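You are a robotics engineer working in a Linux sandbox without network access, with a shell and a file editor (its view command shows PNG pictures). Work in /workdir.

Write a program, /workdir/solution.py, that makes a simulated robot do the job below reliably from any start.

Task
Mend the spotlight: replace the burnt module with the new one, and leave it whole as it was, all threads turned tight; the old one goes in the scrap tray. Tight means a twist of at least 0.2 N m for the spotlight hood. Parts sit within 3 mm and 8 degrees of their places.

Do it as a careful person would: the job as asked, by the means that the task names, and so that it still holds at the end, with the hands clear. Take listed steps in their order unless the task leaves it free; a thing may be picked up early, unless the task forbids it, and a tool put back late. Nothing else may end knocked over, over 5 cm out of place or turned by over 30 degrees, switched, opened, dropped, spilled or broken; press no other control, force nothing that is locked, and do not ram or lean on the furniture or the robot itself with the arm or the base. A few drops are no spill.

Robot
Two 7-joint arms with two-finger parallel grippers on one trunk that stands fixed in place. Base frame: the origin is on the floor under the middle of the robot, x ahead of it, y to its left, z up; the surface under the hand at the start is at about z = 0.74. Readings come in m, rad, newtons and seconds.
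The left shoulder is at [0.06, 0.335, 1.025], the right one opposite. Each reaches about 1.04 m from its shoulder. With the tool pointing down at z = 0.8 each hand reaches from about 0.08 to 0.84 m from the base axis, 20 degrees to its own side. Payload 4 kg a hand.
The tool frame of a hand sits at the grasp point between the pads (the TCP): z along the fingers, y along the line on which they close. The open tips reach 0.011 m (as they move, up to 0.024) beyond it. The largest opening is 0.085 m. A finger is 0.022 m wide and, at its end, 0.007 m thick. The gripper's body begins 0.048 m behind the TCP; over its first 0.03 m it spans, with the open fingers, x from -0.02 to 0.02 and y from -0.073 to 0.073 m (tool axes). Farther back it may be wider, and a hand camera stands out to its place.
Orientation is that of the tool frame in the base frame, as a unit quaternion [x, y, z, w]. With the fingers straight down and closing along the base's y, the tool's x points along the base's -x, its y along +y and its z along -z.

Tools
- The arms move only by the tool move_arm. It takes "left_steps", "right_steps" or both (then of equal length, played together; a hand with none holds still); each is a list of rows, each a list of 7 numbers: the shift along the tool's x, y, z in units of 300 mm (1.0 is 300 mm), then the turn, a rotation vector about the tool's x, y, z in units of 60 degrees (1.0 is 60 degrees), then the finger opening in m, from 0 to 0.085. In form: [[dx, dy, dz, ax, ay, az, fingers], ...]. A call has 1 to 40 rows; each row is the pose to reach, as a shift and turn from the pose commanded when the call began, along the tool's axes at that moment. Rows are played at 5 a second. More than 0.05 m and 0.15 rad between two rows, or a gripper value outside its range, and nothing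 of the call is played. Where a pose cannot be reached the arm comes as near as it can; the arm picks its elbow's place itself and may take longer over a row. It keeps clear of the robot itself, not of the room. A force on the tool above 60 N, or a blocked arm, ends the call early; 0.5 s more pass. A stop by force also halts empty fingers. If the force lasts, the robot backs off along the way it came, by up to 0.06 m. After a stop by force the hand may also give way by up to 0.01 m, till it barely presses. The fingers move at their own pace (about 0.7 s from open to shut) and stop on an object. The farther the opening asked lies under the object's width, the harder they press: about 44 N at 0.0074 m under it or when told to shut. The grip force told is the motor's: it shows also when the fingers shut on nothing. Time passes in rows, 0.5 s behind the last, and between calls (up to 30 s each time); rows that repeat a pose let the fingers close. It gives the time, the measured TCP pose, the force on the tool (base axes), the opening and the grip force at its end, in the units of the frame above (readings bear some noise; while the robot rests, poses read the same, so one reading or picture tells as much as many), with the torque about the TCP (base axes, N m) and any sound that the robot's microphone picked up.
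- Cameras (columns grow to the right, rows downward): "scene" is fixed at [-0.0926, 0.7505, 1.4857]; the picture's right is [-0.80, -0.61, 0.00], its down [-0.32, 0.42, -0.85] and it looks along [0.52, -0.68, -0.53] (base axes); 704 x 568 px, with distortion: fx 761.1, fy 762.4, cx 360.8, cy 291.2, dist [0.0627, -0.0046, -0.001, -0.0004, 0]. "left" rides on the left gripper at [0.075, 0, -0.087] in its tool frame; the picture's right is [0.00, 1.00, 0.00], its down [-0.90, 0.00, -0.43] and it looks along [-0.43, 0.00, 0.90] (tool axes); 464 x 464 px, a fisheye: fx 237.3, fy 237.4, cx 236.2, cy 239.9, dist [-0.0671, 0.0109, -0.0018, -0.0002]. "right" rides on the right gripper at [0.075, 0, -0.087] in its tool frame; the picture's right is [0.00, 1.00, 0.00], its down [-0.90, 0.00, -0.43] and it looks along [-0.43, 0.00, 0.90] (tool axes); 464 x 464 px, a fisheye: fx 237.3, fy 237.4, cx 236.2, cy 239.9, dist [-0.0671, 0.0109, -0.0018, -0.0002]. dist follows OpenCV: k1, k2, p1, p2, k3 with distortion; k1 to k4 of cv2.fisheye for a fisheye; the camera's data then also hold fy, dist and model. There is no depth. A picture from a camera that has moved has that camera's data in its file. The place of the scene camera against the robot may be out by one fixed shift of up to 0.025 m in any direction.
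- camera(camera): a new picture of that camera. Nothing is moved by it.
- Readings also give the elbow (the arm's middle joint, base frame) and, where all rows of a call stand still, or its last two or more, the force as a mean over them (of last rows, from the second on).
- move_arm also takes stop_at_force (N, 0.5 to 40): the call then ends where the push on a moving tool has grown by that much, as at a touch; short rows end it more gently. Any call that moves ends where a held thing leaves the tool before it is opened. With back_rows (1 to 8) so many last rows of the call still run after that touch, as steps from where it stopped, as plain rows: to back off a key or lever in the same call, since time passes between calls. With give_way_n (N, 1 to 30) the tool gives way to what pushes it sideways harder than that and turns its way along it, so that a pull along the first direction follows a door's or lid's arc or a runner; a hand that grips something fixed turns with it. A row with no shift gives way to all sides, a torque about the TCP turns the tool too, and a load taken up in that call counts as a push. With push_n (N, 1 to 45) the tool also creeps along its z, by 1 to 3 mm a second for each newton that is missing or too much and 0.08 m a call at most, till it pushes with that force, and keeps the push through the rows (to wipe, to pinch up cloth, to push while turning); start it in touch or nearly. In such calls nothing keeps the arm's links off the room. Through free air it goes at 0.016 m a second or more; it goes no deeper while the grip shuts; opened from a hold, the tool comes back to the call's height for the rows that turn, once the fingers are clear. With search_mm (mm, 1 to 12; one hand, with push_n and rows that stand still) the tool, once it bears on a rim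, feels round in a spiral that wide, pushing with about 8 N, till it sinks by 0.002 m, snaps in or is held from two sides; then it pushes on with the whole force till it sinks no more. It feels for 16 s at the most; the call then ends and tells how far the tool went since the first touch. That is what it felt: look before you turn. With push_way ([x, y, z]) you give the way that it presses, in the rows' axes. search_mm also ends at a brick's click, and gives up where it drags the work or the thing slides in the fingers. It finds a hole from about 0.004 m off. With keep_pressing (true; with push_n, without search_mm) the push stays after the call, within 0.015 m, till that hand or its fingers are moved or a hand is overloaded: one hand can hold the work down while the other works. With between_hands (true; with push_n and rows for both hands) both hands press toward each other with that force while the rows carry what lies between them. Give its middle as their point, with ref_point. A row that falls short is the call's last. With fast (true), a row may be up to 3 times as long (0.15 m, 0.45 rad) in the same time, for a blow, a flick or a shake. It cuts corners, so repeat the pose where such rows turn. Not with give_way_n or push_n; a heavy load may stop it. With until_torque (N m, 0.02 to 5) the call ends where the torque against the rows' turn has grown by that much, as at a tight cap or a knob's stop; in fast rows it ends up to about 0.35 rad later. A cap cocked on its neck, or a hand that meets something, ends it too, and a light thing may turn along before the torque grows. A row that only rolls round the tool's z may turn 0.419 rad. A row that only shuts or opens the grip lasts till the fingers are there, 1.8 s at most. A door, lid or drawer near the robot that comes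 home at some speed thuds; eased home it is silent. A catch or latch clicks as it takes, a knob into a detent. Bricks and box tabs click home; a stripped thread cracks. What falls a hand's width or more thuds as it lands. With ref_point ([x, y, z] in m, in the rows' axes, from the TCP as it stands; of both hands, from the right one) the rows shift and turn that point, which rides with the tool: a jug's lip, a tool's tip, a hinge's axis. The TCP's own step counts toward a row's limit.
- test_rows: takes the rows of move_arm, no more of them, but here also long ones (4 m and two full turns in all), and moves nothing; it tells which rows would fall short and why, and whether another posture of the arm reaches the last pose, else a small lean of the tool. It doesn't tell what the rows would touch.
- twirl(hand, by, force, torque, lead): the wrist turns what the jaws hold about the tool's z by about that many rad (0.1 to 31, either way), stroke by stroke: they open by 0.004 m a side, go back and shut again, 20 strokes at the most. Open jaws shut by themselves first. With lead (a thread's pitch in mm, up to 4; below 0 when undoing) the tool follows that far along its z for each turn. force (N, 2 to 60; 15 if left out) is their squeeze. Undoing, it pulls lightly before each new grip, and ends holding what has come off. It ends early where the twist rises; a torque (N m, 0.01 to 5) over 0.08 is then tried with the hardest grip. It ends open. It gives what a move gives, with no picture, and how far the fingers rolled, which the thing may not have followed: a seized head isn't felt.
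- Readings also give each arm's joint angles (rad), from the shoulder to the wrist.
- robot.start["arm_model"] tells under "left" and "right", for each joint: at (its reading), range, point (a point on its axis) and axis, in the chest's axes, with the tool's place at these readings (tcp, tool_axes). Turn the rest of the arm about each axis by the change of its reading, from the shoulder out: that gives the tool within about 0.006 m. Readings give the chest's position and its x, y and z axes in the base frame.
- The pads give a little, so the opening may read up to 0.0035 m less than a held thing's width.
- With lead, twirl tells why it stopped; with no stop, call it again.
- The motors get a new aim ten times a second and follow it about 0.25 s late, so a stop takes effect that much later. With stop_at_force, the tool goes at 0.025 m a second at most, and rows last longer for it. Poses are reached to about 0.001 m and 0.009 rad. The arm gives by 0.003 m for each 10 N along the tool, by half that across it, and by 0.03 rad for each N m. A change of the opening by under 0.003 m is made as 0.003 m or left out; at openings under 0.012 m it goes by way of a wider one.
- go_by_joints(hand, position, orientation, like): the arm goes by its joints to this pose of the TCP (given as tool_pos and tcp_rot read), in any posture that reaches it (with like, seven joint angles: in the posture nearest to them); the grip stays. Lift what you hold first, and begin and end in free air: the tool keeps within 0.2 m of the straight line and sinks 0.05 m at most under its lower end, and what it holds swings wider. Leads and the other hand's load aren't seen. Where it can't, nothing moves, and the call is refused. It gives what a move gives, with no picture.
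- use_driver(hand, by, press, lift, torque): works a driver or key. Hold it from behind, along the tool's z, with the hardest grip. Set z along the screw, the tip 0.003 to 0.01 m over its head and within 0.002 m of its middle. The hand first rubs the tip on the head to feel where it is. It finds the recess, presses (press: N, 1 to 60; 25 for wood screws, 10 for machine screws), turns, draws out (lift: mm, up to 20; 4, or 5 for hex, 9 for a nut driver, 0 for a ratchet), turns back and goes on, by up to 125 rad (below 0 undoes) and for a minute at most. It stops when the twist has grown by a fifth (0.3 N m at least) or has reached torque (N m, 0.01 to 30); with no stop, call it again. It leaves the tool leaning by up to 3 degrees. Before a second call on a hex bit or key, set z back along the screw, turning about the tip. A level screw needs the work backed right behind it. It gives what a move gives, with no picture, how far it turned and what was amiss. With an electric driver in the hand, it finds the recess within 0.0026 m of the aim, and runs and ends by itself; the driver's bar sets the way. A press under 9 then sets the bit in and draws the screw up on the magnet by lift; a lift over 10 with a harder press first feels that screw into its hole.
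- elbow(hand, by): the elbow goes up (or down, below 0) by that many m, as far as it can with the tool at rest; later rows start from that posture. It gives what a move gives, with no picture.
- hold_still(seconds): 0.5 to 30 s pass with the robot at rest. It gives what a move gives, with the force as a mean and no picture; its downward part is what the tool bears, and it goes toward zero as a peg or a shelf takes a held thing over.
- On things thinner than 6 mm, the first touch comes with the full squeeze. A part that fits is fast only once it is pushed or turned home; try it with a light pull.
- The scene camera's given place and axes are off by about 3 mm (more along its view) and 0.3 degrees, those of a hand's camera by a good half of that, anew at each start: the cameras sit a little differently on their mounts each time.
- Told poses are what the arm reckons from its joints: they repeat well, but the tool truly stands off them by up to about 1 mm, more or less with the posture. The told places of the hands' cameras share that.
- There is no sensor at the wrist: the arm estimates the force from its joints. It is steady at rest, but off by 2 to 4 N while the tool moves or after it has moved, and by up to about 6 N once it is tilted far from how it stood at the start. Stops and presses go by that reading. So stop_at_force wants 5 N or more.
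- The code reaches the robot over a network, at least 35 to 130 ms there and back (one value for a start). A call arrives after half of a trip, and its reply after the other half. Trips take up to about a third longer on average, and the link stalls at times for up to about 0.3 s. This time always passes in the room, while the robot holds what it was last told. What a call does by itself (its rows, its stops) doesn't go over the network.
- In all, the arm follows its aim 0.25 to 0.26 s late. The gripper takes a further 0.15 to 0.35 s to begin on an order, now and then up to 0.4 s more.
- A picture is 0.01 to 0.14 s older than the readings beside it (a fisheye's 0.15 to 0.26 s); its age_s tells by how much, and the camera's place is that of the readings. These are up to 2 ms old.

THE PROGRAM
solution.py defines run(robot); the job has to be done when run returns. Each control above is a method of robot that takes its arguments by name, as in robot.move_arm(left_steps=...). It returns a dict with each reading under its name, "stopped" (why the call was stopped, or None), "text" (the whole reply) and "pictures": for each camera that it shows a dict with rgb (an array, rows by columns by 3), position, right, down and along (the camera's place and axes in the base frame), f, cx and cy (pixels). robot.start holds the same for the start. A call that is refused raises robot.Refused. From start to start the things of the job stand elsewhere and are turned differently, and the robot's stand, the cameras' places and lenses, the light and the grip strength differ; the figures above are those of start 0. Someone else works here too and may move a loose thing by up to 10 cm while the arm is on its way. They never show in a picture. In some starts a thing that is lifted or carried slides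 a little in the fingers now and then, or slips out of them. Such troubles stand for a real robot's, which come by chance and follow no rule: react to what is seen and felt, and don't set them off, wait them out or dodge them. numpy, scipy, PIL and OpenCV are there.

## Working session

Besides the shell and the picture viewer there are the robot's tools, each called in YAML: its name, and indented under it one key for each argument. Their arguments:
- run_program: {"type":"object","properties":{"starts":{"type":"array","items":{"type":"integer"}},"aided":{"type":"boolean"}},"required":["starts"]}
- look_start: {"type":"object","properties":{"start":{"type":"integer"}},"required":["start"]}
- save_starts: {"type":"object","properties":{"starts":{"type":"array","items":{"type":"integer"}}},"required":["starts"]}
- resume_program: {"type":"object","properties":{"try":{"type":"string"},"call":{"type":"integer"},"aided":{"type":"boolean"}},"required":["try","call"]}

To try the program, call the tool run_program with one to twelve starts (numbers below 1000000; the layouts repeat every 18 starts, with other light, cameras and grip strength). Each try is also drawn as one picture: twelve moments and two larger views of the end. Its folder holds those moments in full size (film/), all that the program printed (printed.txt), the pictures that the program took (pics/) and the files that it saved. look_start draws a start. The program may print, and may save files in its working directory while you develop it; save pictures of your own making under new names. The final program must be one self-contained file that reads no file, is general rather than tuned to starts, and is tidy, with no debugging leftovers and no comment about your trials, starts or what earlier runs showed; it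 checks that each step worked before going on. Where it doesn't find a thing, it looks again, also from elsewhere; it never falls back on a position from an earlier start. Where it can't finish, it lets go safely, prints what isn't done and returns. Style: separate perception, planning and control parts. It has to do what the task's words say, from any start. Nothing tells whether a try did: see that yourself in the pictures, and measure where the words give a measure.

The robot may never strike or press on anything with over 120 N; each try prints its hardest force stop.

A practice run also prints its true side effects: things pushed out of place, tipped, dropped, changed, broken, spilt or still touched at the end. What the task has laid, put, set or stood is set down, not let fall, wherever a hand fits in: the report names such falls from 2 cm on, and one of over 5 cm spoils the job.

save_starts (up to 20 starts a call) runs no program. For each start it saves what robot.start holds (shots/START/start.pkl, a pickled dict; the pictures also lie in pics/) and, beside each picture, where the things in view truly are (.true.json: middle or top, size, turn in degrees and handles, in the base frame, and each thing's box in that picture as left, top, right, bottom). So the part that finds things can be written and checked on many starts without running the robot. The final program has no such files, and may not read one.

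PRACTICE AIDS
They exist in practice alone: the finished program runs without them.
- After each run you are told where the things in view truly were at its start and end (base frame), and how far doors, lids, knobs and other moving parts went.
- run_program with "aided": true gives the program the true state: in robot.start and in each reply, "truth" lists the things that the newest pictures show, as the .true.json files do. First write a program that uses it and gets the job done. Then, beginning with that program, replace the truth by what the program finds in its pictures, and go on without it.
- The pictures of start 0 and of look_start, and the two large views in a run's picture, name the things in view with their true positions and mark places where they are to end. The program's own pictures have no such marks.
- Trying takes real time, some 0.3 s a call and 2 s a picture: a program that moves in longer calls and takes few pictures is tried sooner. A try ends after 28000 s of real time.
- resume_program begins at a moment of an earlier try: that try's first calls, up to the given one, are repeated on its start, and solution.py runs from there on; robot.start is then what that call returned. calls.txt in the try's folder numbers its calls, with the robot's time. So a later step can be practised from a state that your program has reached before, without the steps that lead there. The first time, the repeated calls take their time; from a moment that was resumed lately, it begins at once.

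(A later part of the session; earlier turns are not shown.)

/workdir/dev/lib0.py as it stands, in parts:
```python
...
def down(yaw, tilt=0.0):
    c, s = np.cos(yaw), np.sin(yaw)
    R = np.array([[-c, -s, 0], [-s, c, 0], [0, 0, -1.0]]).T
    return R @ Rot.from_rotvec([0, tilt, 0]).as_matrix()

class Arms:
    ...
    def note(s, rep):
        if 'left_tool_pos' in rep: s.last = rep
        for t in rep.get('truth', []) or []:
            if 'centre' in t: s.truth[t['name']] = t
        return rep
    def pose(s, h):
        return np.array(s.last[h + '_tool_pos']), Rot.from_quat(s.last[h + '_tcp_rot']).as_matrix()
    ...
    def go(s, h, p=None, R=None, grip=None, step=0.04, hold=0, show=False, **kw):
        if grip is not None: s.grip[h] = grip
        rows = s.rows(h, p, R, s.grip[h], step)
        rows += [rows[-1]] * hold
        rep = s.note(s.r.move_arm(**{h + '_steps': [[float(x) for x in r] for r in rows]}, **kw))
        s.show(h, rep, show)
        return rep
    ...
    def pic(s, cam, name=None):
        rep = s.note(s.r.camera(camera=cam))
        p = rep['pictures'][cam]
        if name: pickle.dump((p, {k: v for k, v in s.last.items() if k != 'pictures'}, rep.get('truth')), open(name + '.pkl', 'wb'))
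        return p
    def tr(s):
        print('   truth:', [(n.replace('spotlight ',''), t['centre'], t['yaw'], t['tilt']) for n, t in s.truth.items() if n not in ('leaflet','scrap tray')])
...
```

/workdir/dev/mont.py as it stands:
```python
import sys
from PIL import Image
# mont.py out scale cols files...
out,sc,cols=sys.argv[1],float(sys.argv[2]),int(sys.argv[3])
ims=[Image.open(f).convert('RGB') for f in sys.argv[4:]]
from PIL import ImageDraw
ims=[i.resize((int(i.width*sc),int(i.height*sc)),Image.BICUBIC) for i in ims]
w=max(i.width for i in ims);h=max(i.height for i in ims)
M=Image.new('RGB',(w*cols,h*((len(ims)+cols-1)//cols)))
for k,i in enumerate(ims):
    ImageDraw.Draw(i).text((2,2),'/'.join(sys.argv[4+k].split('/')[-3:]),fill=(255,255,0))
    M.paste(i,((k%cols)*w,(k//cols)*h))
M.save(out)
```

```bash
cd /workdir; cat runs/005_start1/calls.txt | tail -46 | tr '\n' ';'; echo; cut -c1-400 runs/005_start1/printed.txt | sed "s/('body.*('lens'/('lens'/" | head -34; ls runs/005_start1/pics/*.png | tr '\n' ' '; python3 dev/mont.py /tmp/a.png 1.1 4 $(ls runs/005_start1/pics/*right.png | tail -12)
```

```text
29 255.2 s move_arm;30 256.1 s move_arm;31 258.2 s move_arm;32 259.8 s move_arm;33 261.5 s move_arm;34 263.2 s move_arm;35 264.6 s move_arm;36 264.6 s camera;37 266.8 s move_arm;38 266.9 s camera;39 267.8 s move_arm;40 267.9 s camera;41 268.0 s camera;42 268.9 s move_arm;43 269.0 s camera;44 270.8 s move_arm;45 270.9 s camera;46 273.5 s move_arm;47 273.5 s camera;48 273.6 s camera;49 274.6 s move_arm;50 276.1 s move_arm;51 277.5 s move_arm;52 279.4 s move_arm;53 281.0 s move_arm;54 281.9 s move_arm;55 282.0 s camera;56 283.4 s move_arm;57 284.7 s move_arm;58 284.8 s camera;59 285.8 s move_arm;60 285.9 s camera;61 286.0 s camera;62 287.4 s move_arm;63 287.5 s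 camera;64 289.5 s move_arm;65 289.6 s camera;66 290.8 s move_arm;67 291.9 s move_arm;68 293.1 s move_arm;69 294.3 s move_arm;70 295.5 s move_arm;71 296.6 s move_arm;72 299.2 s move_arm;73 299.3 s camera;74 299.4 s camera;
t 256.1 right [0.5618, 0.0217, 0.9431] w 0.058 gf 27.0 F [-1.1, 0.4, 1.0] T [-0.08, -0.25, 0.25] q7 2.759 None
t 258.2 right [0.4402, -0.2007, 0.9405] w 0.058 gf 27.1 F [-0.1, 1.3, 0.6] T [-0.2, 0.09, 0.19] q7 2.896 None
t 259.8 right [0.4411, -0.1993, 0.8047] w 0.058 gf 27.1 F [-0.6, -0.4, 1.5] T [0.13, -0.02, 0.26] q7 2.66 None
t 261.5 right [0.4407, -0.1999, 0.7951] w 0.058 gf 27.2 F [-0.1, 1.1, 2.8] T [-0.15, -0.01, 0.25] q7 2.642 stopped in row 6 (right hand): the force on the tool changed by as much as was asked; the commanded pose now lies on the row's line, as far along as the tool got
   truth: [('lens', [0.563, 0.022, 0.844], -39.0, 0), ('hood', [0.442, -0.199, 0.768], 142.0, 0)]
t 263.2 right [0.4408, -0.1998, 0.7951] w 0.0853 gf 0.1 F [-0.1, 1.2, 2.9] T [-0.15, 0.0, 0.25] q7 2.644 None
t 264.6 right [0.4398, -0.1997, 0.9005] w 0.0853 gf 0.0 F [-0.9, 0.8, 0.0] T [-0.05, -0.2, 0.21] q7 2.829 None
   truth: [('lens', [0.562, 0.021, 0.844], -39.0, 0), ('hood', [0.442, -0.199, 0.767], 142.0, 0), ('reflector', [0.562, 0.021, 0.83], -39.0, 0), ('burnt module', [0.562, 0.021, 0.815], -39.0, 0)]
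t 266.8 right [0.5639, 0.0212, 0.9179] w 0.0853 gf 0.0 F [-0.8, 1.2, 2.1] T [-0.21, -0.21, 0.2] q7 2.731 None
t 267.8 right [0.5631, 0.0215, 0.8801] w 0.0853 gf 0.0 F [-0.4, 0.0, 1.0] T [-0.12, -0.07, 0.22] q7 2.698 None
t 268.9 right [0.5632, 0.0225, 0.8419] w 0.0652 gf 0.1 F [0.1, 0.2, 2.1] T [-0.13, -0.02, 0.31] q7 2.681 None
t 270.8 right [0.5634, 0.0227, 0.8426] w 0.0464 gf 22.2 F [0.0, 0.3, 2.0] T [-0.07, 0.04, 0.25] q7 2.681 None
t 273.5 right [0.5629, 0.0219, 0.8706] w 0.0464 gf 22.4 F [-0.1, 0.4, -0.2] T [-0.1, -0.01, 0.09] q7 2.695 None
   truth: [('lens', [0.562, 0.021, 0.871], -39.0, 1), ('hood', [0.442, -0.199, 0.767], 142.0, 0), ('reflector', [0.562, 0.021, 0.858], -39.0, 1), ('burnt module', [0.562, 0.022, 0.815], -39.0, 0)]
t 274.6 right [0.5628, 0.0216, 0.9199] w 0.0464 gf 21.9 F [-0.5, 1.0, -1.0] T [-0.24, -0.09, 0.23] q7 2.737 None
t 276.1 right [0.4391, -0.0797, 0.9191] w 0.0464 gf 22.1 F [-0.3, 2.0, 0.9] T [-0.24, 0.06, 0.15] q7 2.611 None
t 277.5 right [0.4404, -0.08, 0.7752] w 0.0464 gf 21.6 F [-0.9, 0.1, 1.1] T [-0.07, -0.16, 0.09] q7 2.428 None
t 279.4 right [0.4405, -0.0802, 0.7638] w 0.0464 gf 21.9 F [-2.0, 0.9, 2.6] T [-0.17, -0.17, 0.27] q7 2.412 stopped in row 7 (right hand): the force on the tool changed by as much as was asked; the commanded pose now lies on the row's line, as far along as the tool got
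   truth: [('lens', [0.439, -0.081, 0.765], -39.0, 0), ('hood', [0.442, -0.199, 0.767], 142.0, 0), ('reflector', [0.439, -0.081, 0.751], -39.0, 0), ('burnt module', [0.563, 0.022, 0.815], -39.0, 0)]
t 281.0 right [0.4405, -0.0802, 0.7638] w 0.07 gf 0.0 F [-1.7, 1.1, 2.0] T [-0.17, -0.19, 0.27] q7 2.412 None
t 281.9 right [0.4399, -0.0797, 0.8205] w 0.07 gf 0.1 F [-0.8, 0.1, -0.6] T [-0.01, -0.1, 0.16] q7 2.482 None
   truth: [('lens', [0.439, -0.081, 0.765], -39.0, 0), ('hood', [0.442, -0.199, 0.767], 142.0, 0), ('reflector', [0.439, -0.081, 0.751], -40.0, 0), ('burnt module', [0.563, 0.022, 0.815], -39.0, 0)]
t 283.4 right [0.4404, -0.0802, 0.92] w 0.07 gf 0.1 F [-0.3, 1.9, 0.0] T [-0.22, -0.11, 0.18] q7 2.609 None
t 284.7 right [0.5623, 0.023, 0.9192] w 0.07 gf 0.1 F [-1.0, 0.7, 0.3] T [-0.15, -0.2, 0.3] q7 2.731 None
t 285.8 right [0.5635, 0.0221, 0.8607] w 0.07 gf 0.1 F [-0.4, 0.4, 1.0] T [-0.01, -0.04, 0.16] q7 2.683 None
t 287.4 right [0.5638, 0.0223, 0.8303] w 0.06 gf 0.1 F [-0.2, 0.7, 2.1] T [-0.28, 0.01, 0.13] q7 2.669 None
t 289.5 right [0.5638, 0.0222, 0.8307] w 0.042 gf 27.1 F [0.2, 0.8, 2.4] T [-0.25, 0.12, 0.15] q7 2.669 None
t 290.8 right [0.5638, 0.0221, 0.8329] w 0.042 gf 27.2 F [-1.0, 0.4, 0.9] T [-0.16, -0.27, 0.07] q7 2.669 None
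   truth: [('lens', [0.439, -0.081, 0.765], -39.0, 0), ('hood', [0.442, -0.199, 0.767], 142.0, 0), ('reflector', [0.439, -0.081, 0.751], -40.0, 0), ('burnt module', [0.563, 0.021, 0.817], -39.0, 0)]
t 291.9 right [0.5638, 0.0219, 0.8345] w 0.042 gf 27.2 F [-1.8, 0.7, -0.2] T [-0.18, -0.33, 0.15] q7 2.67 None
   truth: [('lens', [0.439, -0.081, 0.765], -39.0, 0), ('hood', [0.442, -0.199, 0.767], 142.0, 0), ('reflector', [0.439, -0.081, 0.751], -40.0, 0), ('burnt module', [0.563, 0.021, 0.819], -39.0, 0)]
t 293.1 right [0.5637, 0.0219, 0.8364] w 0.042 gf 27.2 F [-0.2, 1.6, -0.6] T [-0.27, -0.01, 0.07] q7 2.672 None
   truth: [('lens', [0.439, -0.081, 0.765], -39.0, 0), ('hood', [0.442, -0.199, 0.767], 142.0, 0), ('reflector', [0.439, -0.081, 0.751], -40.0, 0), ('burnt module', [0.562, 0.021, 0.821], -39.0, 0)]
t 294.3 right [0.5635, 0.0221, 0.8388] w 0.042 gf 27.3 F [-1.7, 0.3, 1.0] T [0.03, -0.29, 0.11] q7 2.681 None
runs/005_start1/pics/051_right.png runs/005_start1/pics/054_right.png runs/005_start1/pics/056_right.png runs/005_start1/pics/057_scene.png runs/005_start1/pics/059_right.png runs/005_start1/pics/061_right.png runs/005_start1/pics/063_right.png runs/005_start1/pics/064_scene.png runs/005_start1/pics/071_right.png runs/005_start1/pics/074_right.png runs/005_start1/pics/076_right.png runs/005_start1/pics/077_scene.png runs/005_start1/pics/079_right.png runs/005_start1/pics/081_right.png runs/005_start1/pics/089_right.png runs/005_start1/pics/090_scene.png 
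```

View /tmp/a.png

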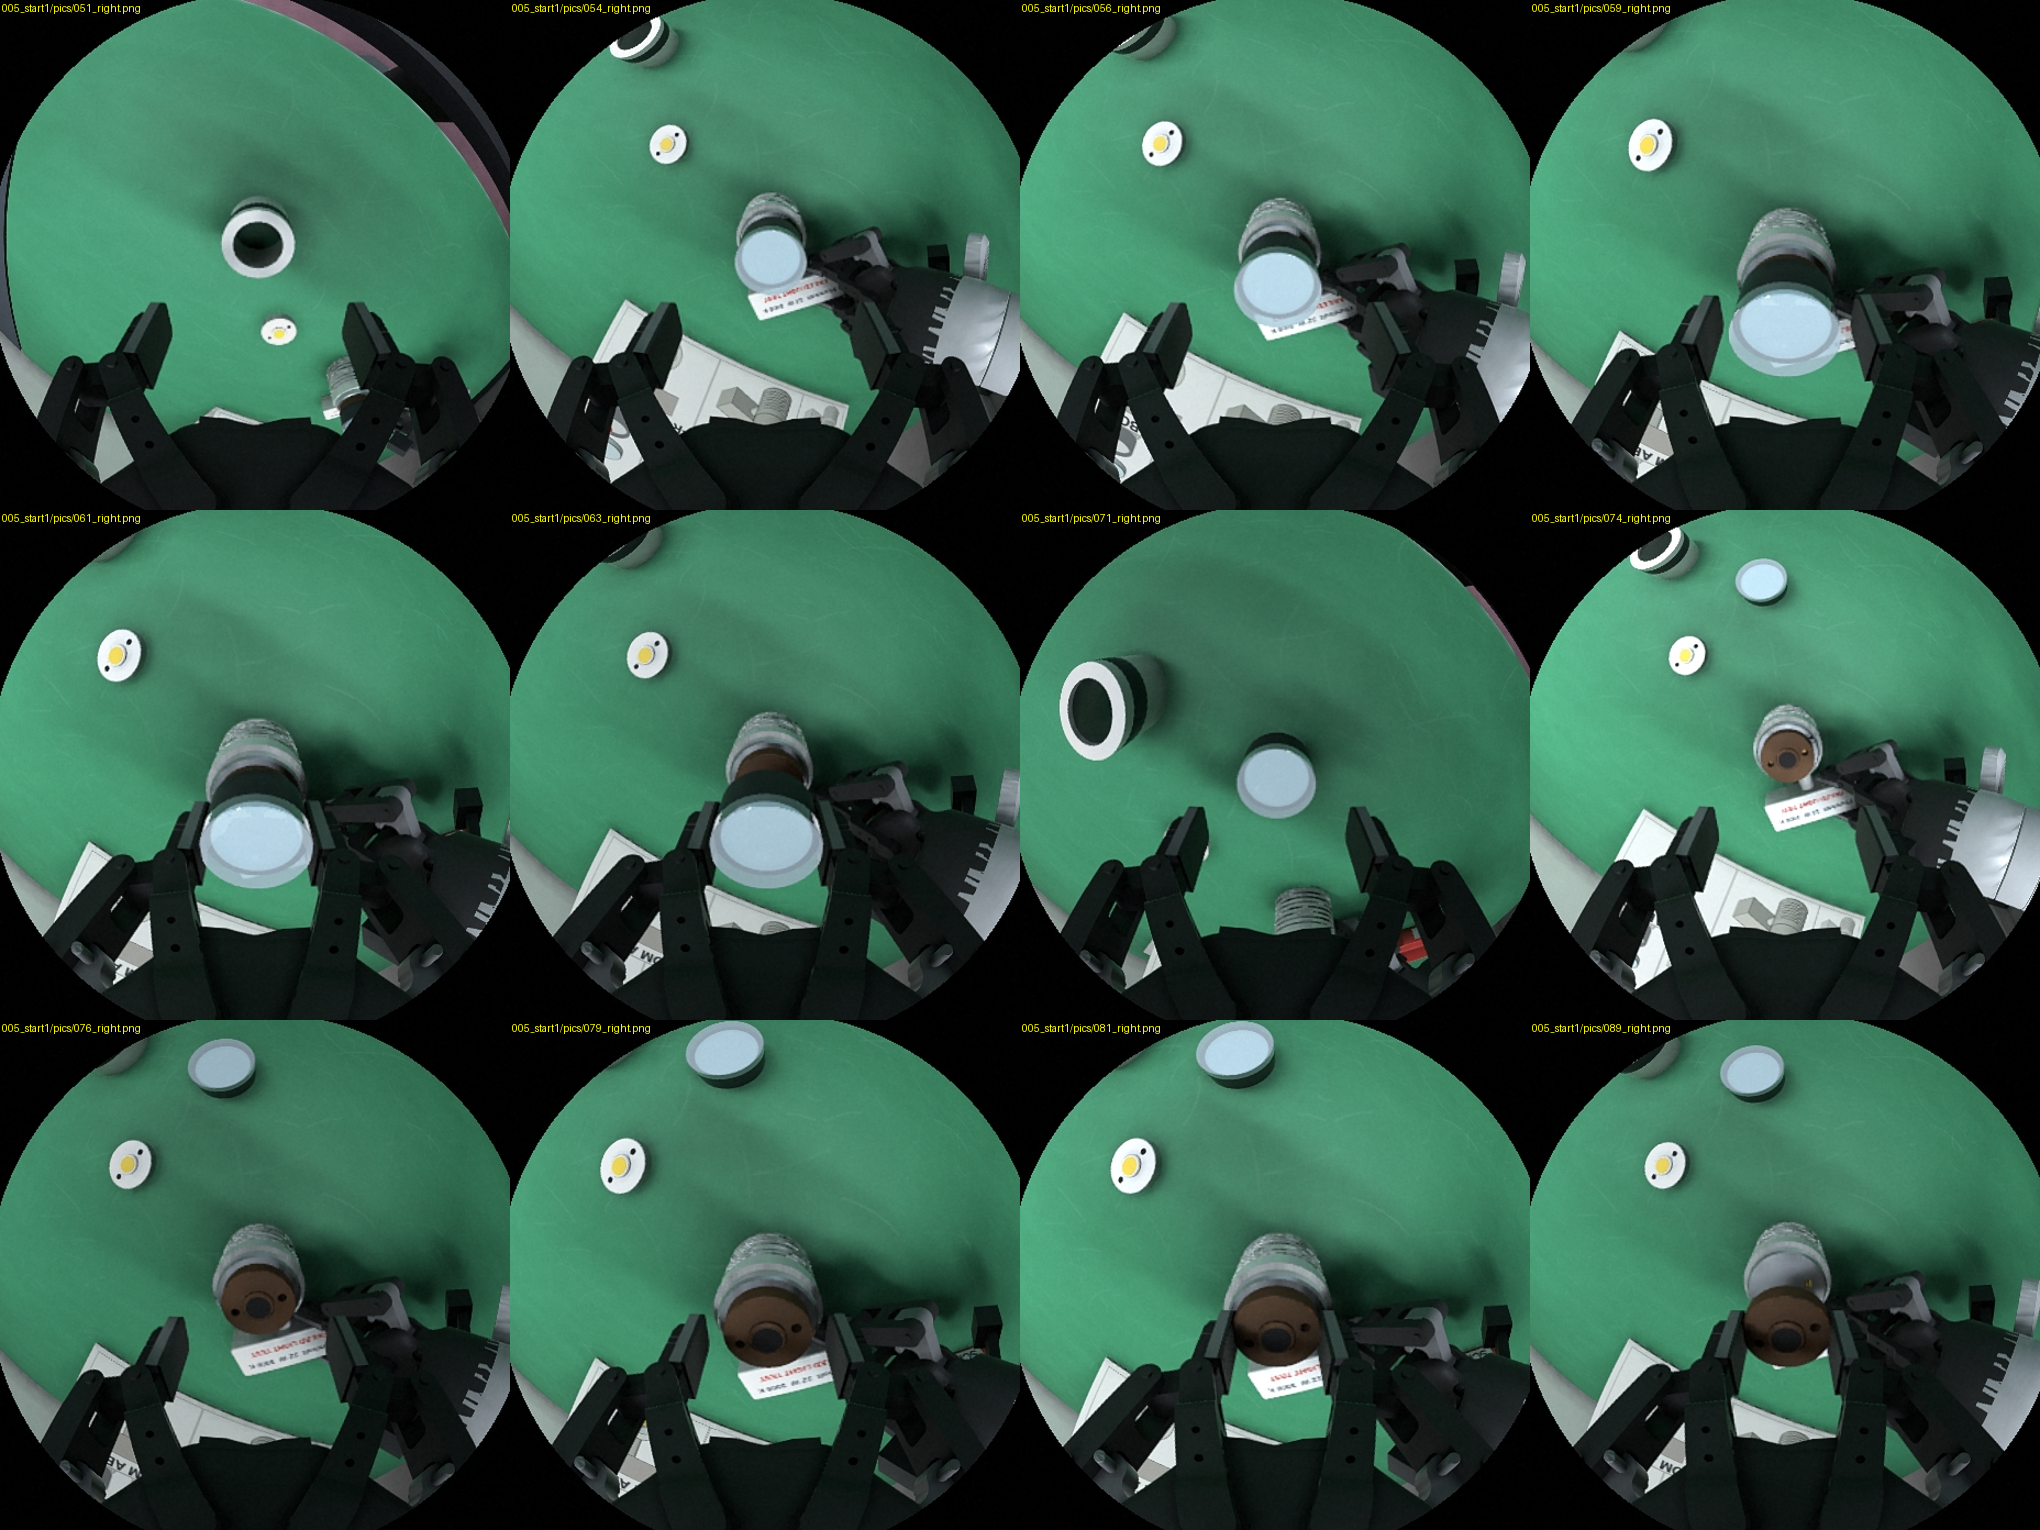

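```bash
cd /workdir; cat > solution.py <<'E'
import sys; sys.path.insert(0,'/workdir/dev')
from lib0 import *
def run(robot):
    a=Arms(robot); a.grip['left']=0.0; a.grip['right']=0.034
    c=np.array([0.5625,0.0215,0]); Z=np.array([0,0,1.0])
    p,R=a.pose('right')
    a.go('right',c+0.92*Z,R)
    bp=np.array([0.62,-0.22,0])
    a.go('right',bp+0.92*Z,R)
    a.go('right',bp+0.775*Z,R)
    a.go('right',bp+0.75*Z,R,step=0.003,stop_at_force=6); a.tr()
    a.go('right',None,None,0.06,hold=2)
    a.go('right',bp+0.92*Z,R)
    a.go('right',c+0.92*Z,R); a.pic('right')
    a.go('right',c+0.85*Z,R); a.pic('right'); 
    a.go('right',c+0.835*Z+[0.025,0.015,0],R); a.pic('right'); a.pic('scene')
    a.go('right',c+0.92*Z,R)
    m=np.array([0.541,-0.113,0]); Rm=down(np.radians(-22+90-17))
    a.go('right',m+0.92*Z,Rm)
    a.go('right',m+0.80*Z,Rm,hold=1); a.pic('right')
    a.go('right',m+0.765*Z,Rm,hold=1); a.pic('right')
    a.go('right',None,None,0.034,hold=3); a.pic('right')
    a.go('right',m+0.92*Z,Rm); a.pic('right'); a.tr()
    R=down(np.radians(-39+90-17))
    a.go('right',c+0.92*Z,R)
    a.go('right',c+0.85*Z,R,hold=1); a.pic('right'); a.tr()
E
```

```text
(no output)
```

resume_program:
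  try: "runs/005_start1"
  call: 72
  aided: true

```text
start 1: the program ran to its end; ended at 328 s after 26 calls; force stops 0; side effects: spot body is still touched; spot module is still touched; picture: runs/006_start1/film.png
truly, at the start (base frame, m): spotlight body middle [0.584, 0.048, 0.777], turned -39.0 degrees; module middle [0.541, -0.113, 0.747], turned -22.0 degrees; spotlight lens middle [0.563, 0.022, 0.844], turned -39.0 degrees; spotlight hood middle [0.563, 0.022, 0.827], turned -39.0 degrees; scrap tray top [0.582, 0.285, 0.744], turned -52.0 degrees; scrap tray middle [0.582, 0.285, 0.756], turned -52.0 degrees; leaflet middle [0.865, 0.103, 0.873], turned -94.0 degrees
truly, at the end (base frame, m): spotlight body middle [0.584, 0.048, 0.778], turned -39.0 degrees; module middle [0.562, 0.02, 0.833], turned -39.0 degrees; reflector middle [0.439, -0.081, 0.751], turned -40.0 degrees; spotlight lens middle [0.439, -0.081, 0.765], turned -39.0 degrees; spotlight hood middle [0.442, -0.199, 0.767], turned 142.0 degrees; burnt module middle [0.62, -0.222, 0.747], turned -39.0 degrees; scrap tray middle [0.582, 0.285, 0.756], turned -52.0 degrees; leaflet middle [0.865, 0.103, 0.873], turned -94.0 degrees
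9] T [-0.08, -0.24, 0.21] q7 2.96 None
t 305.6 right [0.6209, -0.2205, 0.7626] w 0.042 gf 27.6 F [-1.1, -0.5, 2.7] T [0.03, -0.2, 0.3] q7 2.95 stopped in row 7 (right hand): the force on the tool changed by as much as was asked; the commanded pose now lies on the row's line, as far along as the tool got
   truth: [('body', [0.584, 0.048, 0.778], -39.0, 0), ('module', [0.541, -0.113, 0.747], -22.0, 0), ('lens', [0.439, -0.081, 0.765], -39.0, 0), ('hood', [0.442, -0.199, 0.767], 142.0, 0)]
t 307.3 right [0.621, -0.2206, 0.7626] w 0.0608 gf 0.1 F [-1.0, -0.5, 2.5] T [0.01, -0.21, 0.3] q7 2.95 None
t 308.9 right [0.6184, -0.2191, 0.9209] w 0.0608 gf 0.0 F [0.1, 0.1, -0.5] T [-0.07, 0.05, 0.15] q7 3.058 None
t 311.6 right [0.5628, 0.0202, 0.919] w 0.0608 gf 0.2 F [-1.4, 0.5, 1.5] T [0.0, -0.32, 0.12] q7 2.716 None
t 312.6 right [0.5628, 0.0212, 0.8497] w 0.0608 gf 0.0 F [-0.6, 0.4, 1.5] T [-0.1, -0.18, 0.22] q7 2.674 None
t 314.2 right [0.5872, 0.0379, 0.8353] w 0.0608 gf 0.1 F [-0.5, -0.2, 0.5] T [0.0, -0.06, 0.24] q7 2.719 None
t 315.8 right [0.5624, 0.02, 0.9195] w 0.0608 gf 0.0 F [-0.6, 0.8, 0.3] T [-0.13, -0.17, 0.07] q7 2.724 None
t 317.1 right [0.5408, -0.1125, 0.9206] w 0.0608 gf 0.1 F [0.7, 2.1, 0.7] T [-0.39, 0.15, 0.19] q7 3.067 None
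t 318.7 right [0.5416, -0.1125, 0.7992] w 0.0608 gf 0.1 F [-0.8, -0.1, 2.0] T [-0.07, -0.28, 0.16] q7 2.962 None
t 319.8 right [0.5414, -0.1135, 0.7655] w 0.0608 gf 0.0 F [-0.8, 0.8, 1.1] T [-0.17, -0.12, 0.2] q7 2.929 None
t 321.8 right [0.5413, -0.1136, 0.7654] w 0.042 gf 27.0 F [-0.8, 0.8, 1.1] T [-0.17, -0.13, 0.21] q7 2.929 None
t 324.0 right [0.541, -0.1133, 0.9195] w 0.042 gf 27.3 F [-0.8, 1.6, 1.5] T [-0.21, -0.15, 0.12] q7 3.063 None
   truth: [('body', [0.584, 0.048, 0.778], -39.0, 0), ('module', [0.541, -0.113, 0.901], -22.0, 0), ('lens', [0.439, -0.081, 0.765], -39.0, 0), ('hood', [0.442, -0.199, 0.767], 142.0, 0), ('reflector', [0.439, -0.081, 0.751], -40.0, 0), ('burnt module', [0.62, -0.222, 0.747], -39.0, 0)]
t 325.5 right [0.5626, 0.022, 0.9189] w 0.042 gf 27.3 F [-0.4, -0.6, 0.9] T [0.0, -0.17, 0.13] q7 2.74 None
t 327.4 right [0.5625, 0.0201, 0.8517] w 0.042 gf 27.6 F [-1.9, 1.4, 0.2] T [-0.29, -0.23, 0.13] q7 2.698 None
   truth: [('body', [0.584, 0.048, 0.778], -39.0, 0), ('module', [0.562, 0.02, 0.833], -39.0, 0), ('lens', [0.439, -0.081, 0.765], -39.0, 0), ('hood', [0.442, -0.199, 0.767], 142.0, 0), ('reflector', [0.439, -0.081, 0.751], -40.0, 0), ('burnt module', [0.62, -0.222, 0.747], -39.0, 0)]
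```

```bash
cd /workdir; cat runs/006_start1/calls.txt | tail -4 | tr '\n' ';'; echo; cut -c1-400 runs/006_start1/printed.txt; python3 dev/mont.py /tmp/a.png 1.1 4 $(ls runs/006_start1/pics/*right.png | tail -8)
```

```text
95 324.1 s camera;96 325.5 s move_arm;97 327.4 s move_arm;98 327.5 s camera;
t 300.2 right [0.5625, 0.0218, 0.9205] w 0.042 gf 27.6 F [-0.7, -0.2, 0.4] T [-0.08, -0.12, 0.08] q7 2.723 None
t 302.2 right [0.6212, -0.2191, 0.9206] w 0.042 gf 27.4 F [-1.2, 1.9, 0.9] T [-0.16, -0.18, 0.07] q7 3.061 None
t 303.6 right [0.6211, -0.2215, 0.7748] w 0.042 gf 26.7 F [-1.2, 0.5, 1.9] T [-0.08, -0.24, 0.21] q7 2.96 None
t 305.6 right [0.6209, -0.2205, 0.7626] w 0.042 gf 27.6 F [-1.1, -0.5, 2.7] T [0.03, -0.2, 0.3] q7 2.95 stopped in row 7 (right hand): the force on the tool changed by as much as was asked; the commanded pose now lies on the row's line, as far along as the tool got
   truth: [('body', [0.584, 0.048, 0.778], -39.0, 0), ('module', [0.541, -0.113, 0.747], -22.0, 0), ('lens', [0.439, -0.081, 0.765], -39.0, 0), ('hood', [0.442, -0.199, 0.767], 142.0, 0)]
t 307.3 right [0.621, -0.2206, 0.7626] w 0.0608 gf 0.1 F [-1.0, -0.5, 2.5] T [0.01, -0.21, 0.3] q7 2.95 None
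t 308.9 right [0.6184, -0.2191, 0.9209] w 0.0608 gf 0.0 F [0.1, 0.1, -0.5] T [-0.07, 0.05, 0.15] q7 3.058 None
t 311.6 right [0.5628, 0.0202, 0.919] w 0.0608 gf 0.2 F [-1.4, 0.5, 1.5] T [0.0, -0.32, 0.12] q7 2.716 None
t 312.6 right [0.5628, 0.0212, 0.8497] w 0.0608 gf 0.0 F [-0.6, 0.4, 1.5] T [-0.1, -0.18, 0.22] q7 2.674 None
t 314.2 right [0.5872, 0.0379, 0.8353] w 0.0608 gf 0.1 F [-0.5, -0.2, 0.5] T [0.0, -0.06, 0.24] q7 2.719 None
t 315.8 right [0.5624, 0.02, 0.9195] w 0.0608 gf 0.0 F [-0.6, 0.8, 0.3] T [-0.13, -0.17, 0.07] q7 2.724 None
t 317.1 right [0.5408, -0.1125, 0.9206] w 0.0608 gf 0.1 F [0.7, 2.1, 0.7] T [-0.39, 0.15, 0.19] q7 3.067 None
t 318.7 right [0.5416, -0.1125, 0.7992] w 0.0608 gf 0.1 F [-0.8, -0.1, 2.0] T [-0.07, -0.28, 0.16] q7 2.962 None
t 319.8 right [0.5414, -0.1135, 0.7655] w 0.0608 gf 0.0 F [-0.8, 0.8, 1.1] T [-0.17, -0.12, 0.2] q7 2.929 None
t 321.8 right [0.5413, -0.1136, 0.7654] w 0.042 gf 27.0 F [-0.8, 0.8, 1.1] T [-0.17, -0.13, 0.21] q7 2.929 None
t 324.0 right [0.541, -0.1133, 0.9195] w 0.042 gf 27.3 F [-0.8, 1.6, 1.5] T [-0.21, -0.15, 0.12] q7 3.063 None
   truth: [('body', [0.584, 0.048, 0.778], -39.0, 0), ('module', [0.541, -0.113, 0.901], -22.0, 0), ('lens', [0.439, -0.081, 0.765], -39.0, 0), ('hood', [0.442, -0.199, 0.767], 142.0, 0), ('reflector', [0.439, -0.081, 0.751], -40.0, 0), ('burnt module', [0.62, -0.222, 0.747], -39.0, 0)]
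t 325.5 right [0.5626, 0.022, 0.9189] w 0.042 gf 27.3 F [-0.4, -0.6, 0.9] T [0.0, -0.17, 0.13] q7 2.74 None
t 327.4 right [0.5625, 0.0201, 0.8517] w 0.042 gf 27.6 F [-1.9, 1.4, 0.2] T [-0.29, -0.23, 0.13] q7 2.698 None
   truth: [('body', [0.584, 0.048, 0.778], -39.0, 0), ('module', [0.562, 0.02, 0.833], -39.0, 0), ('lens', [0.439, -0.081, 0.765], -39.0, 0), ('hood', [0.442, -0.199, 0.767], 142.0, 0), ('reflector', [0.439, -0.081, 0.751], -40.0, 0), ('burnt module', [0.62, -0.222, 0.747], -39.0, 0)]
```

View /tmp/a.png

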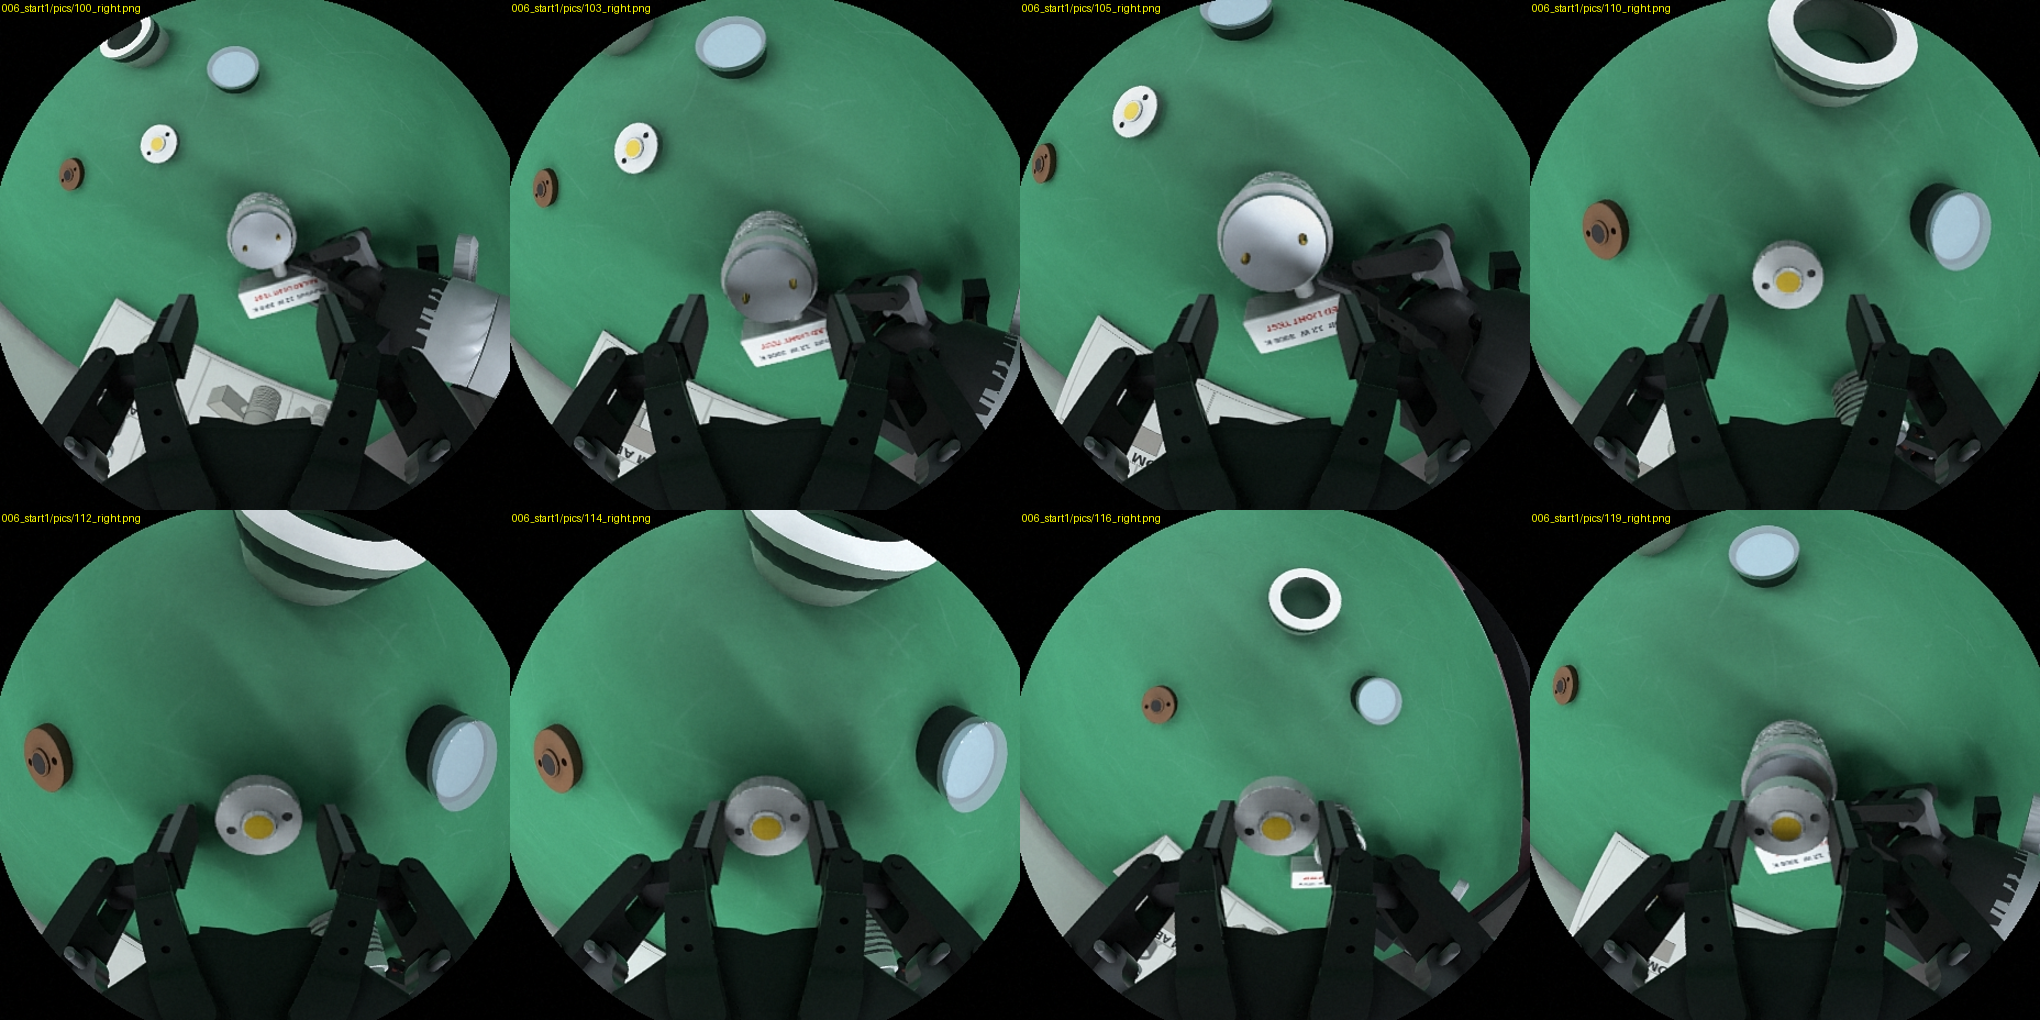

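```bash
cd /workdir; cat > solution.py <<'E'
import sys; sys.path.insert(0,'/workdir/dev')
from lib0 import *
def run(robot):
    a=Arms(robot); h='right'
    cp,cR=a.pose(h)
    def mv(p,R,hold=0,step=0.04,lab=''):
        nonlocal cp,cR
        p=np.array(p,float)
        d=cR.T@(p-cp); w=Rot.from_matrix(cR.T@R).as_rotvec()
        n=max(1,int(np.ceil(max(np.linalg.norm(d)/step,np.linalg.norm(w)/0.14))))
        rows=[[float(x) for x in (*(d*k/n/0.3),*(w*k/n/(np.pi/3)),0.06)] for k in range(1,n+1)]
        rep=a.note(robot.move_arm(right_steps=rows+[rows[-1]]*hold)); cp,cR=p,R
        err(lab)
    def err(lab=''):
        mp,mR=a.pose(h)
        print(lab,a.last['time'],np.round((mp-cp)*1000,1),np.round(Rot.from_matrix(mR@cR.T).as_rotvec()*1000,1),a.last['right_wrist_force'],a.last['right_wrist_torque'],a.last['stopped'])
    R=down(0)
    mv([0.5,-0.2,0.9],R,lab='big')
    for k in range(3): a.note(robot.hold_still(seconds=0.5)); err(' still')
    mv([0.5,-0.2,0.85],R,hold=3,lab='down hold3')
    a.note(robot.hold_still(seconds=0.5)); err(' still')
    for k in range(1,7): mv([0.5+0.0003*k,-0.2,0.85],R,lab='x+.3')
    for k in range(1,7): mv([0.5018,-0.2+0.0003*k,0.85],R,lab='y+.3')
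    for k in range(1,7): mv([0.5018,-0.1982-0.0003*k,0.85],R,lab='y-.3')
    for k in range(1,7): mv([0.5018,-0.2,0.85-0.003*k],R,step=0.001,lab='z-3')
    for k in range(3):
        mv([0.55,-0.25,0.9],R,hold=2,lab='away')
        mv([0.5,-0.2,0.85],R,hold=2,lab='back')
        mv([0.45,-0.2,0.9],R,hold=2,lab='away2')
        mv([0.5,-0.2,0.85],R,hold=2,lab='back2')
    for k in range(1,5): mv([0.5,-0.2,0.85],down(-0.005*k),lab='roll')
    mv([0.5,-0.2,0.85],down(-1.5),hold=2,lab='roll')
    mv([0.5,-0.2,0.85],down(-3.0),hold=2,lab='roll')
E
```

```text
(no output)
```

run_program:
  starts: [1]
  aided: true

```text
start 1: the program ran to its end; ended at 57 s after 48 calls; force stops 0; side effects: none; picture: runs/007_start1/film.png
truly, at the start (base frame, m): spotlight body middle [0.584, 0.048, 0.777], turned -39.0 degrees; module middle [0.541, -0.113, 0.747], turned -22.0 degrees; spotlight lens middle [0.563, 0.022, 0.844], turned -39.0 degrees; spotlight hood middle [0.563, 0.022, 0.827], turned -39.0 degrees; scrap tray top [0.582, 0.285, 0.744], turned -52.0 degrees; scrap tray middle [0.582, 0.285, 0.756], turned -52.0 degrees; leaflet middle [0.865, 0.103, 0.873], turned -94.0 degrees
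truly, at the end (base frame, m): spotlight body middle [0.584, 0.048, 0.777], turned -39.0 degrees; module middle [0.541, -0.113, 0.747], turned -22.0 degrees; spotlight lens middle [0.563, 0.022, 0.844], turned -39.0 degrees; spotlight hood middle [0.563, 0.022, 0.827], turned -39.0 degrees; scrap tray top [0.582, 0.285, 0.744], turned -52.0 degrees; scrap tray middle [0.582, 0.285, 0.756], turned -52.0 degrees; leaflet middle [0.865, 0.103, 0.873], turned -94.0 degrees
one
y+.3 16.6 [ 0.1 -0.9  0. ] [0. 0. 0.] [-1.4, 0.7, 0.8] [-0.1, -0.21, 0.08] None
y-.3 17.3 [ 0.1 -0.6  0.1] [0. 0. 0.] [-1.4, 0.7, 0.8] [-0.1, -0.21, 0.08] None
y-.3 18.1 [ 0.1 -0.3  0.1] [0. 0. 0.] [-1.4, 0.8, 0.8] [-0.11, -0.22, 0.08] None
y-.3 18.9 [0.1 0.  0.1] [0. 0. 0.] [-1.4, 0.7, 0.8] [-0.1, -0.22, 0.08] None
y-.3 19.6 [0.1 0.3 0.1] [0. 0. 0.] [-1.4, 0.8, 0.7] [-0.11, -0.21, 0.08] None
y-.3 20.4 [-0.1 -0.8  0.2] [0. 2. 0.] [-0.9, 1.6, 1.5] [-0.29, 0.0, 0.19] None
y-.3 21.3 [-0.1 -0.5  0.3] [0. 0. 0.] [-0.9, 1.6, 1.5] [-0.28, 0.0, 0.19] None
z-3 22.7 [ 0.1 -0.7 -0.1] [0. 2. 0.] [-0.7, 0.7, 1.6] [-0.15, -0.07, 0.08] None
z-3 24.0 [ 0.1 -0.6 -0.3] [0. 2. 0.] [0.2, 0.8, 1.0] [-0.04, 0.07, 0.22] None
z-3 25.4 [ 0.3 -0.6  0.3] [0. 2. 0.] [-0.2, 0.6, 1.4] [-0.19, 0.04, 0.23] None
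z-3 26.8 [-0.2 -0.7 -0.3] [0. 2. 0.] [-0.4, 1.0, 2.5] [0.01, -0.05, 0.27] None
z-3 28.2 [ 0.1 -0.4  0.3] [0. 2. 0.] [-0.5, 1.5, 2.2] [-0.25, -0.14, 0.17] None
z-3 29.6 [ 0.  -0.6  0. ] [0. 2. 0.] [0.1, 1.6, 0.8] [-0.14, 0.03, 0.26] None
away 31.1 [ 0.1 -0.2  0.2] [0. 2. 0.] [-0.2, 1.5, 1.0] [-0.22, -0.04, 0.16] None
back 32.7 [ 0.3 -0.2 -0.2] [0. 0. 0.] [-1.3, 0.4, 1.7] [0.02, -0.18, 0.16] None
away2 34.1 [-0.3 -0.2 -0.3] [0. 0. 0.] [-0.2, 1.0, 0.6] [-0.13, -0.01, 0.28] None
back2 35.5 [ 0.2 -0.6 -0.8] [0. 2. 2.] [-2.3, -0.3, 1.2] [-0.02, -0.34, 0.25] None
away 37.0 [-0.1 -0.6 -0.7] [0. 2. 0.] [0.6, 1.1, 0.1] [-0.11, 0.16, 0.19] None
back 38.6 [-0.2 -1.  -0.1] [0. 0. 0.] [0.6, 1.0, 0.3] [-0.05, 0.04, 0.18] None
away2 40.0 [-0.2 -0.1 -0.2] [0. 0. 0.] [0.0, 0.9, 1.9] [-0.08, 0.09, 0.07] None
back2 41.4 [ 0.   0.  -0.3] [0. 2. 2.] [-0.6, 0.4, 0.8] [-0.11, -0.01, 0.3] None
away 42.9 [-0.1 -0.2  0. ] [0. 2. 2.] [-1.5, 0.7, 1.3] [-0.13, -0.11, 0.24] None
back 44.5 [-0.4 -0.5  0.2] [0. 0. 0.] [-0.1, 0.8, 0.6] [0.02, -0.06, 0.29] None
away2 45.9 [-0.8 -0.4  0.1] [0. 0. 0.] [-1.0, 1.8, 0.3] [-0.15, -0.06, 0.12] None
back2 47.3 [ 0.1 -0.7 -0.1] [0. 2. 2.] [-1.5, 1.1, 1.8] [-0.21, -0.24, 0.22] None
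roll 48.0 [ 0.  -0.8  0. ] [ 0.  0. -3.] [-1.3, 0.7, 1.4] [-0.2, -0.13, 0.25] None
roll 48.8 [ 0.  -0.7  0.1] [0. 0. 2.] [-1.3, 0.6, 1.4] [-0.19, -0.12, 0.26] None
roll 49.6 [ 0.  -0.6  0. ] [ 0.  0. -3.] [-1.3, 0.6, 1.3] [-0.1, -0.02, 0.24] None
roll 50.4 [ 0.1 -0.7  0.1] [0. 0. 4.] [-1.3, 0.5, 1.3] [-0.08, -0.01, 0.24] None
roll 53.5 [ 0.3 -0.1 -0.5] [-2.8 -0.1 -1.5] [-0.5, 0.3, 1.1] [-0.07, -0.07, 0.16] None
roll 56.7 [ 0.  -0.3  0.1] [4.  0.3 2.6] [-0.5, 1.2, 0.5] [-0.2, -0.03, 0.19] None
```

```bash
cd /workdir; cat runs/007_start1/printed.txt
```

```text
big 1.4 [-0.7 -0.5  0.2] [0. 2. 0.] [-0.4, -0.2, 0.7] [-0.02, -0.12, 0.28] None
 still 2.4 [-0.7 -0.2  0.6] [0. 0. 0.] [-0.2, 0.0, 1.0] [-0.07, -0.09, 0.27] None
 still 3.5 [-0.7 -0.2  0.6] [0. 0. 0.] [-0.2, 0.0, 1.0] [-0.07, -0.08, 0.27] None
 still 4.6 [-0.7 -0.2  0.6] [0. 0. 0.] [-0.1, 0.0, 1.0] [-0.06, -0.08, 0.28] None
down hold3 6.2 [-0.1 -0.7  0.2] [0. 0. 0.] [0.0, 0.8, 1.0] [-0.18, 0.03, 0.29] None
 still 7.2 [-0.1 -0.6  0.3] [0. 0. 0.] [0.1, 0.8, 1.0] [-0.18, 0.04, 0.29] None
x+.3 8.0 [-0.4 -0.6  0.3] [0. 0. 0.] [0.0, 0.8, 1.0] [-0.18, 0.04, 0.29] None
x+.3 8.8 [-0.2  0.1  0.3] [0. 0. 0.] [-0.3, -0.1, 1.6] [-0.02, -0.01, 0.31] None
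x+.3 9.6 [ 0.4 -0.6  0.1] [0. 0. 0.] [-0.2, 0.4, 0.5] [-0.09, -0.13, 0.23] None
x+.3 10.3 [ 0.  -0.6  0.1] [0. 2. 0.] [-0.2, 0.4, 0.4] [-0.1, -0.13, 0.22] None
x+.3 11.1 [-0.3 -0.6  0.1] [0. 0. 0.] [-0.2, 0.4, 0.4] [-0.1, -0.12, 0.22] None
x+.3 11.9 [-0.6 -0.6  0.1] [0. 0. 0.] [-0.2, 0.4, 0.5] [-0.1, -0.12, 0.22] None
y+.3 12.7 [-0.1  0.   0.3] [0. 2. 0.] [-1.1, 0.9, 0.0] [-0.14, -0.23, 0.17] None
y+.3 13.4 [-0.1 -0.4  0.3] [0. 0. 0.] [-1.1, 0.8, 0.0] [-0.14, -0.23, 0.17] None
y+.3 14.2 [-0.1 -0.7  0.4] [0. 0. 0.] [-1.1, 0.8, 0.0] [-0.15, -0.23, 0.18] None
y+.3 15.0 [-0.1 -1.   0.3] [0. 0. 0.] [-1.1, 0.9, 0.0] [-0.15, -0.22, 0.17] None
y+.3 15.8 [-0.3  0.4  0.1] [0. 0. 2.] [-0.8, 0.5, 0.8] [-0.14, -0.09, 0.19] None
y+.3 16.6 [ 0.1 -0.9  0. ] [0. 0. 0.] [-1.4, 0.7, 0.8] [-0.1, -0.21, 0.08] None
y-.3 17.3 [ 0.1 -0.6  0.1] [0. 0. 0.] [-1.4, 0.7, 0.8] [-0.1, -0.21, 0.08] None
y-.3 18.1 [ 0.1 -0.3  0.1] [0. 0. 0.] [-1.4, 0.8, 0.8] [-0.11, -0.22, 0.08] None
y-.3 18.9 [0.1 0.  0.1] [0. 0. 0.] [-1.4, 0.7, 0.8] [-0.1, -0.22, 0.08] None
y-.3 19.6 [0.1 0.3 0.1] [0. 0. 0.] [-1.4, 0.8, 0.7] [-0.11, -0.21, 0.08] None
y-.3 20.4 [-0.1 -0.8  0.2] [0. 2. 0.] [-0.9, 1.6, 1.5] [-0.29, 0.0, 0.19] None
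y-.3 21.3 [-0.1 -0.5  0.3] [0. 0. 0.] [-0.9, 1.6, 1.5] [-0.28, 0.0, 0.19] None
z-3 22.7 [ 0.1 -0.7 -0.1] [0. 2. 0.] [-0.7, 0.7, 1.6] [-0.15, -0.07, 0.08] None
z-3 24.0 [ 0.1 -0.6 -0.3] [0. 2. 0.] [0.2, 0.8, 1.0] [-0.04, 0.07, 0.22] None
z-3 25.4 [ 0.3 -0.6  0.3] [0. 2. 0.] [-0.2, 0.6, 1.4] [-0.19, 0.04, 0.23] None
z-3 26.8 [-0.2 -0.7 -0.3] [0. 2. 0.] [-0.4, 1.0, 2.5] [0.01, -0.05, 0.27] None
z-3 28.2 [ 0.1 -0.4  0.3] [0. 2. 0.] [-0.5, 1.5, 2.2] [-0.25, -0.14, 0.17] None
z-3 29.6 [ 0.  -0.6  0. ] [0. 2. 0.] [0.1, 1.6, 0.8] [-0.14, 0.03, 0.26] None
away 31.1 [ 0.1 -0.2  0.2] [0. 2. 0.] [-0.2, 1.5, 1.0] [-0.22, -0.04, 0.16] None
back 32.7 [ 0.3 -0.2 -0.2] [0. 0. 0.] [-1.3, 0.4, 1.7] [0.02, -0.18, 0.16] None
away2 34.1 [-0.3 -0.2 -0.3] [0. 0. 0.] [-0.2, 1.0, 0.6] [-0.13, -0.01, 0.28] None
back2 35.5 [ 0.2 -0.6 -0.8] [0. 2. 2.] [-2.3, -0.3, 1.2] [-0.02, -0.34, 0.25] None
away 37.0 [-0.1 -0.6 -0.7] [0. 2. 0.] [0.6, 1.1, 0.1] [-0.11, 0.16, 0.19] None
back 38.6 [-0.2 -1.  -0.1] [0. 0. 0.] [0.6, 1.0, 0.3] [-0.05, 0.04, 0.18] None
away2 40.0 [-0.2 -0.1 -0.2] [0. 0. 0.] [0.0, 0.9, 1.9] [-0.08, 0.09, 0.07] None
back2 41.4 [ 0.   0.  -0.3] [0. 2. 2.] [-0.6, 0.4, 0.8] [-0.11, -0.01, 0.3] None
away 42.9 [-0.1 -0.2  0. ] [0. 2. 2.] [-1.5, 0.7, 1.3] [-0.13, -0.11, 0.24] None
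back 44.5 [-0.4 -0.5  0.2] [0. 0. 0.] [-0.1, 0.8, 0.6] [0.02, -0.06, 0.29] None
away2 45.9 [-0.8 -0.4  0.1] [0. 0. 0.] [-1.0, 1.8, 0.3] [-0.15, -0.06, 0.12] None
back2 47.3 [ 0.1 -0.7 -0.1] [0. 2. 2.] [-1.5, 1.1, 1.8] [-0.21, -0.24, 0.22] None
roll 48.0 [ 0.  -0.8  0. ] [ 0.  0. -3.] [-1.3, 0.7, 1.4] [-0.2, -0.13, 0.25] None
roll 48.8 [ 0.  -0.7  0.1] [0. 0. 2.] [-1.3, 0.6, 1.4] [-0.19, -0.12, 0.26] None
roll 49.6 [ 0.  -0.6  0. ] [ 0.  0. -3.] [-1.3, 0.6, 1.3] [-0.1, -0.02, 0.24] None
roll 50.4 [ 0.1 -0.7  0.1] [0. 0. 4.] [-1.3, 0.5, 1.3] [-0.08, -0.01, 0.24] None
roll 53.5 [ 0.3 -0.1 -0.5] [-2.8 -0.1 -1.5] [-0.5, 0.3, 1.1] [-0.07, -0.07, 0.16] None
roll 56.7 [ 0.  -0.3  0.1] [4.  0.3 2.6] [-0.5, 1.2, 0.5] [-0.2, -0.03, 0.19] None
```

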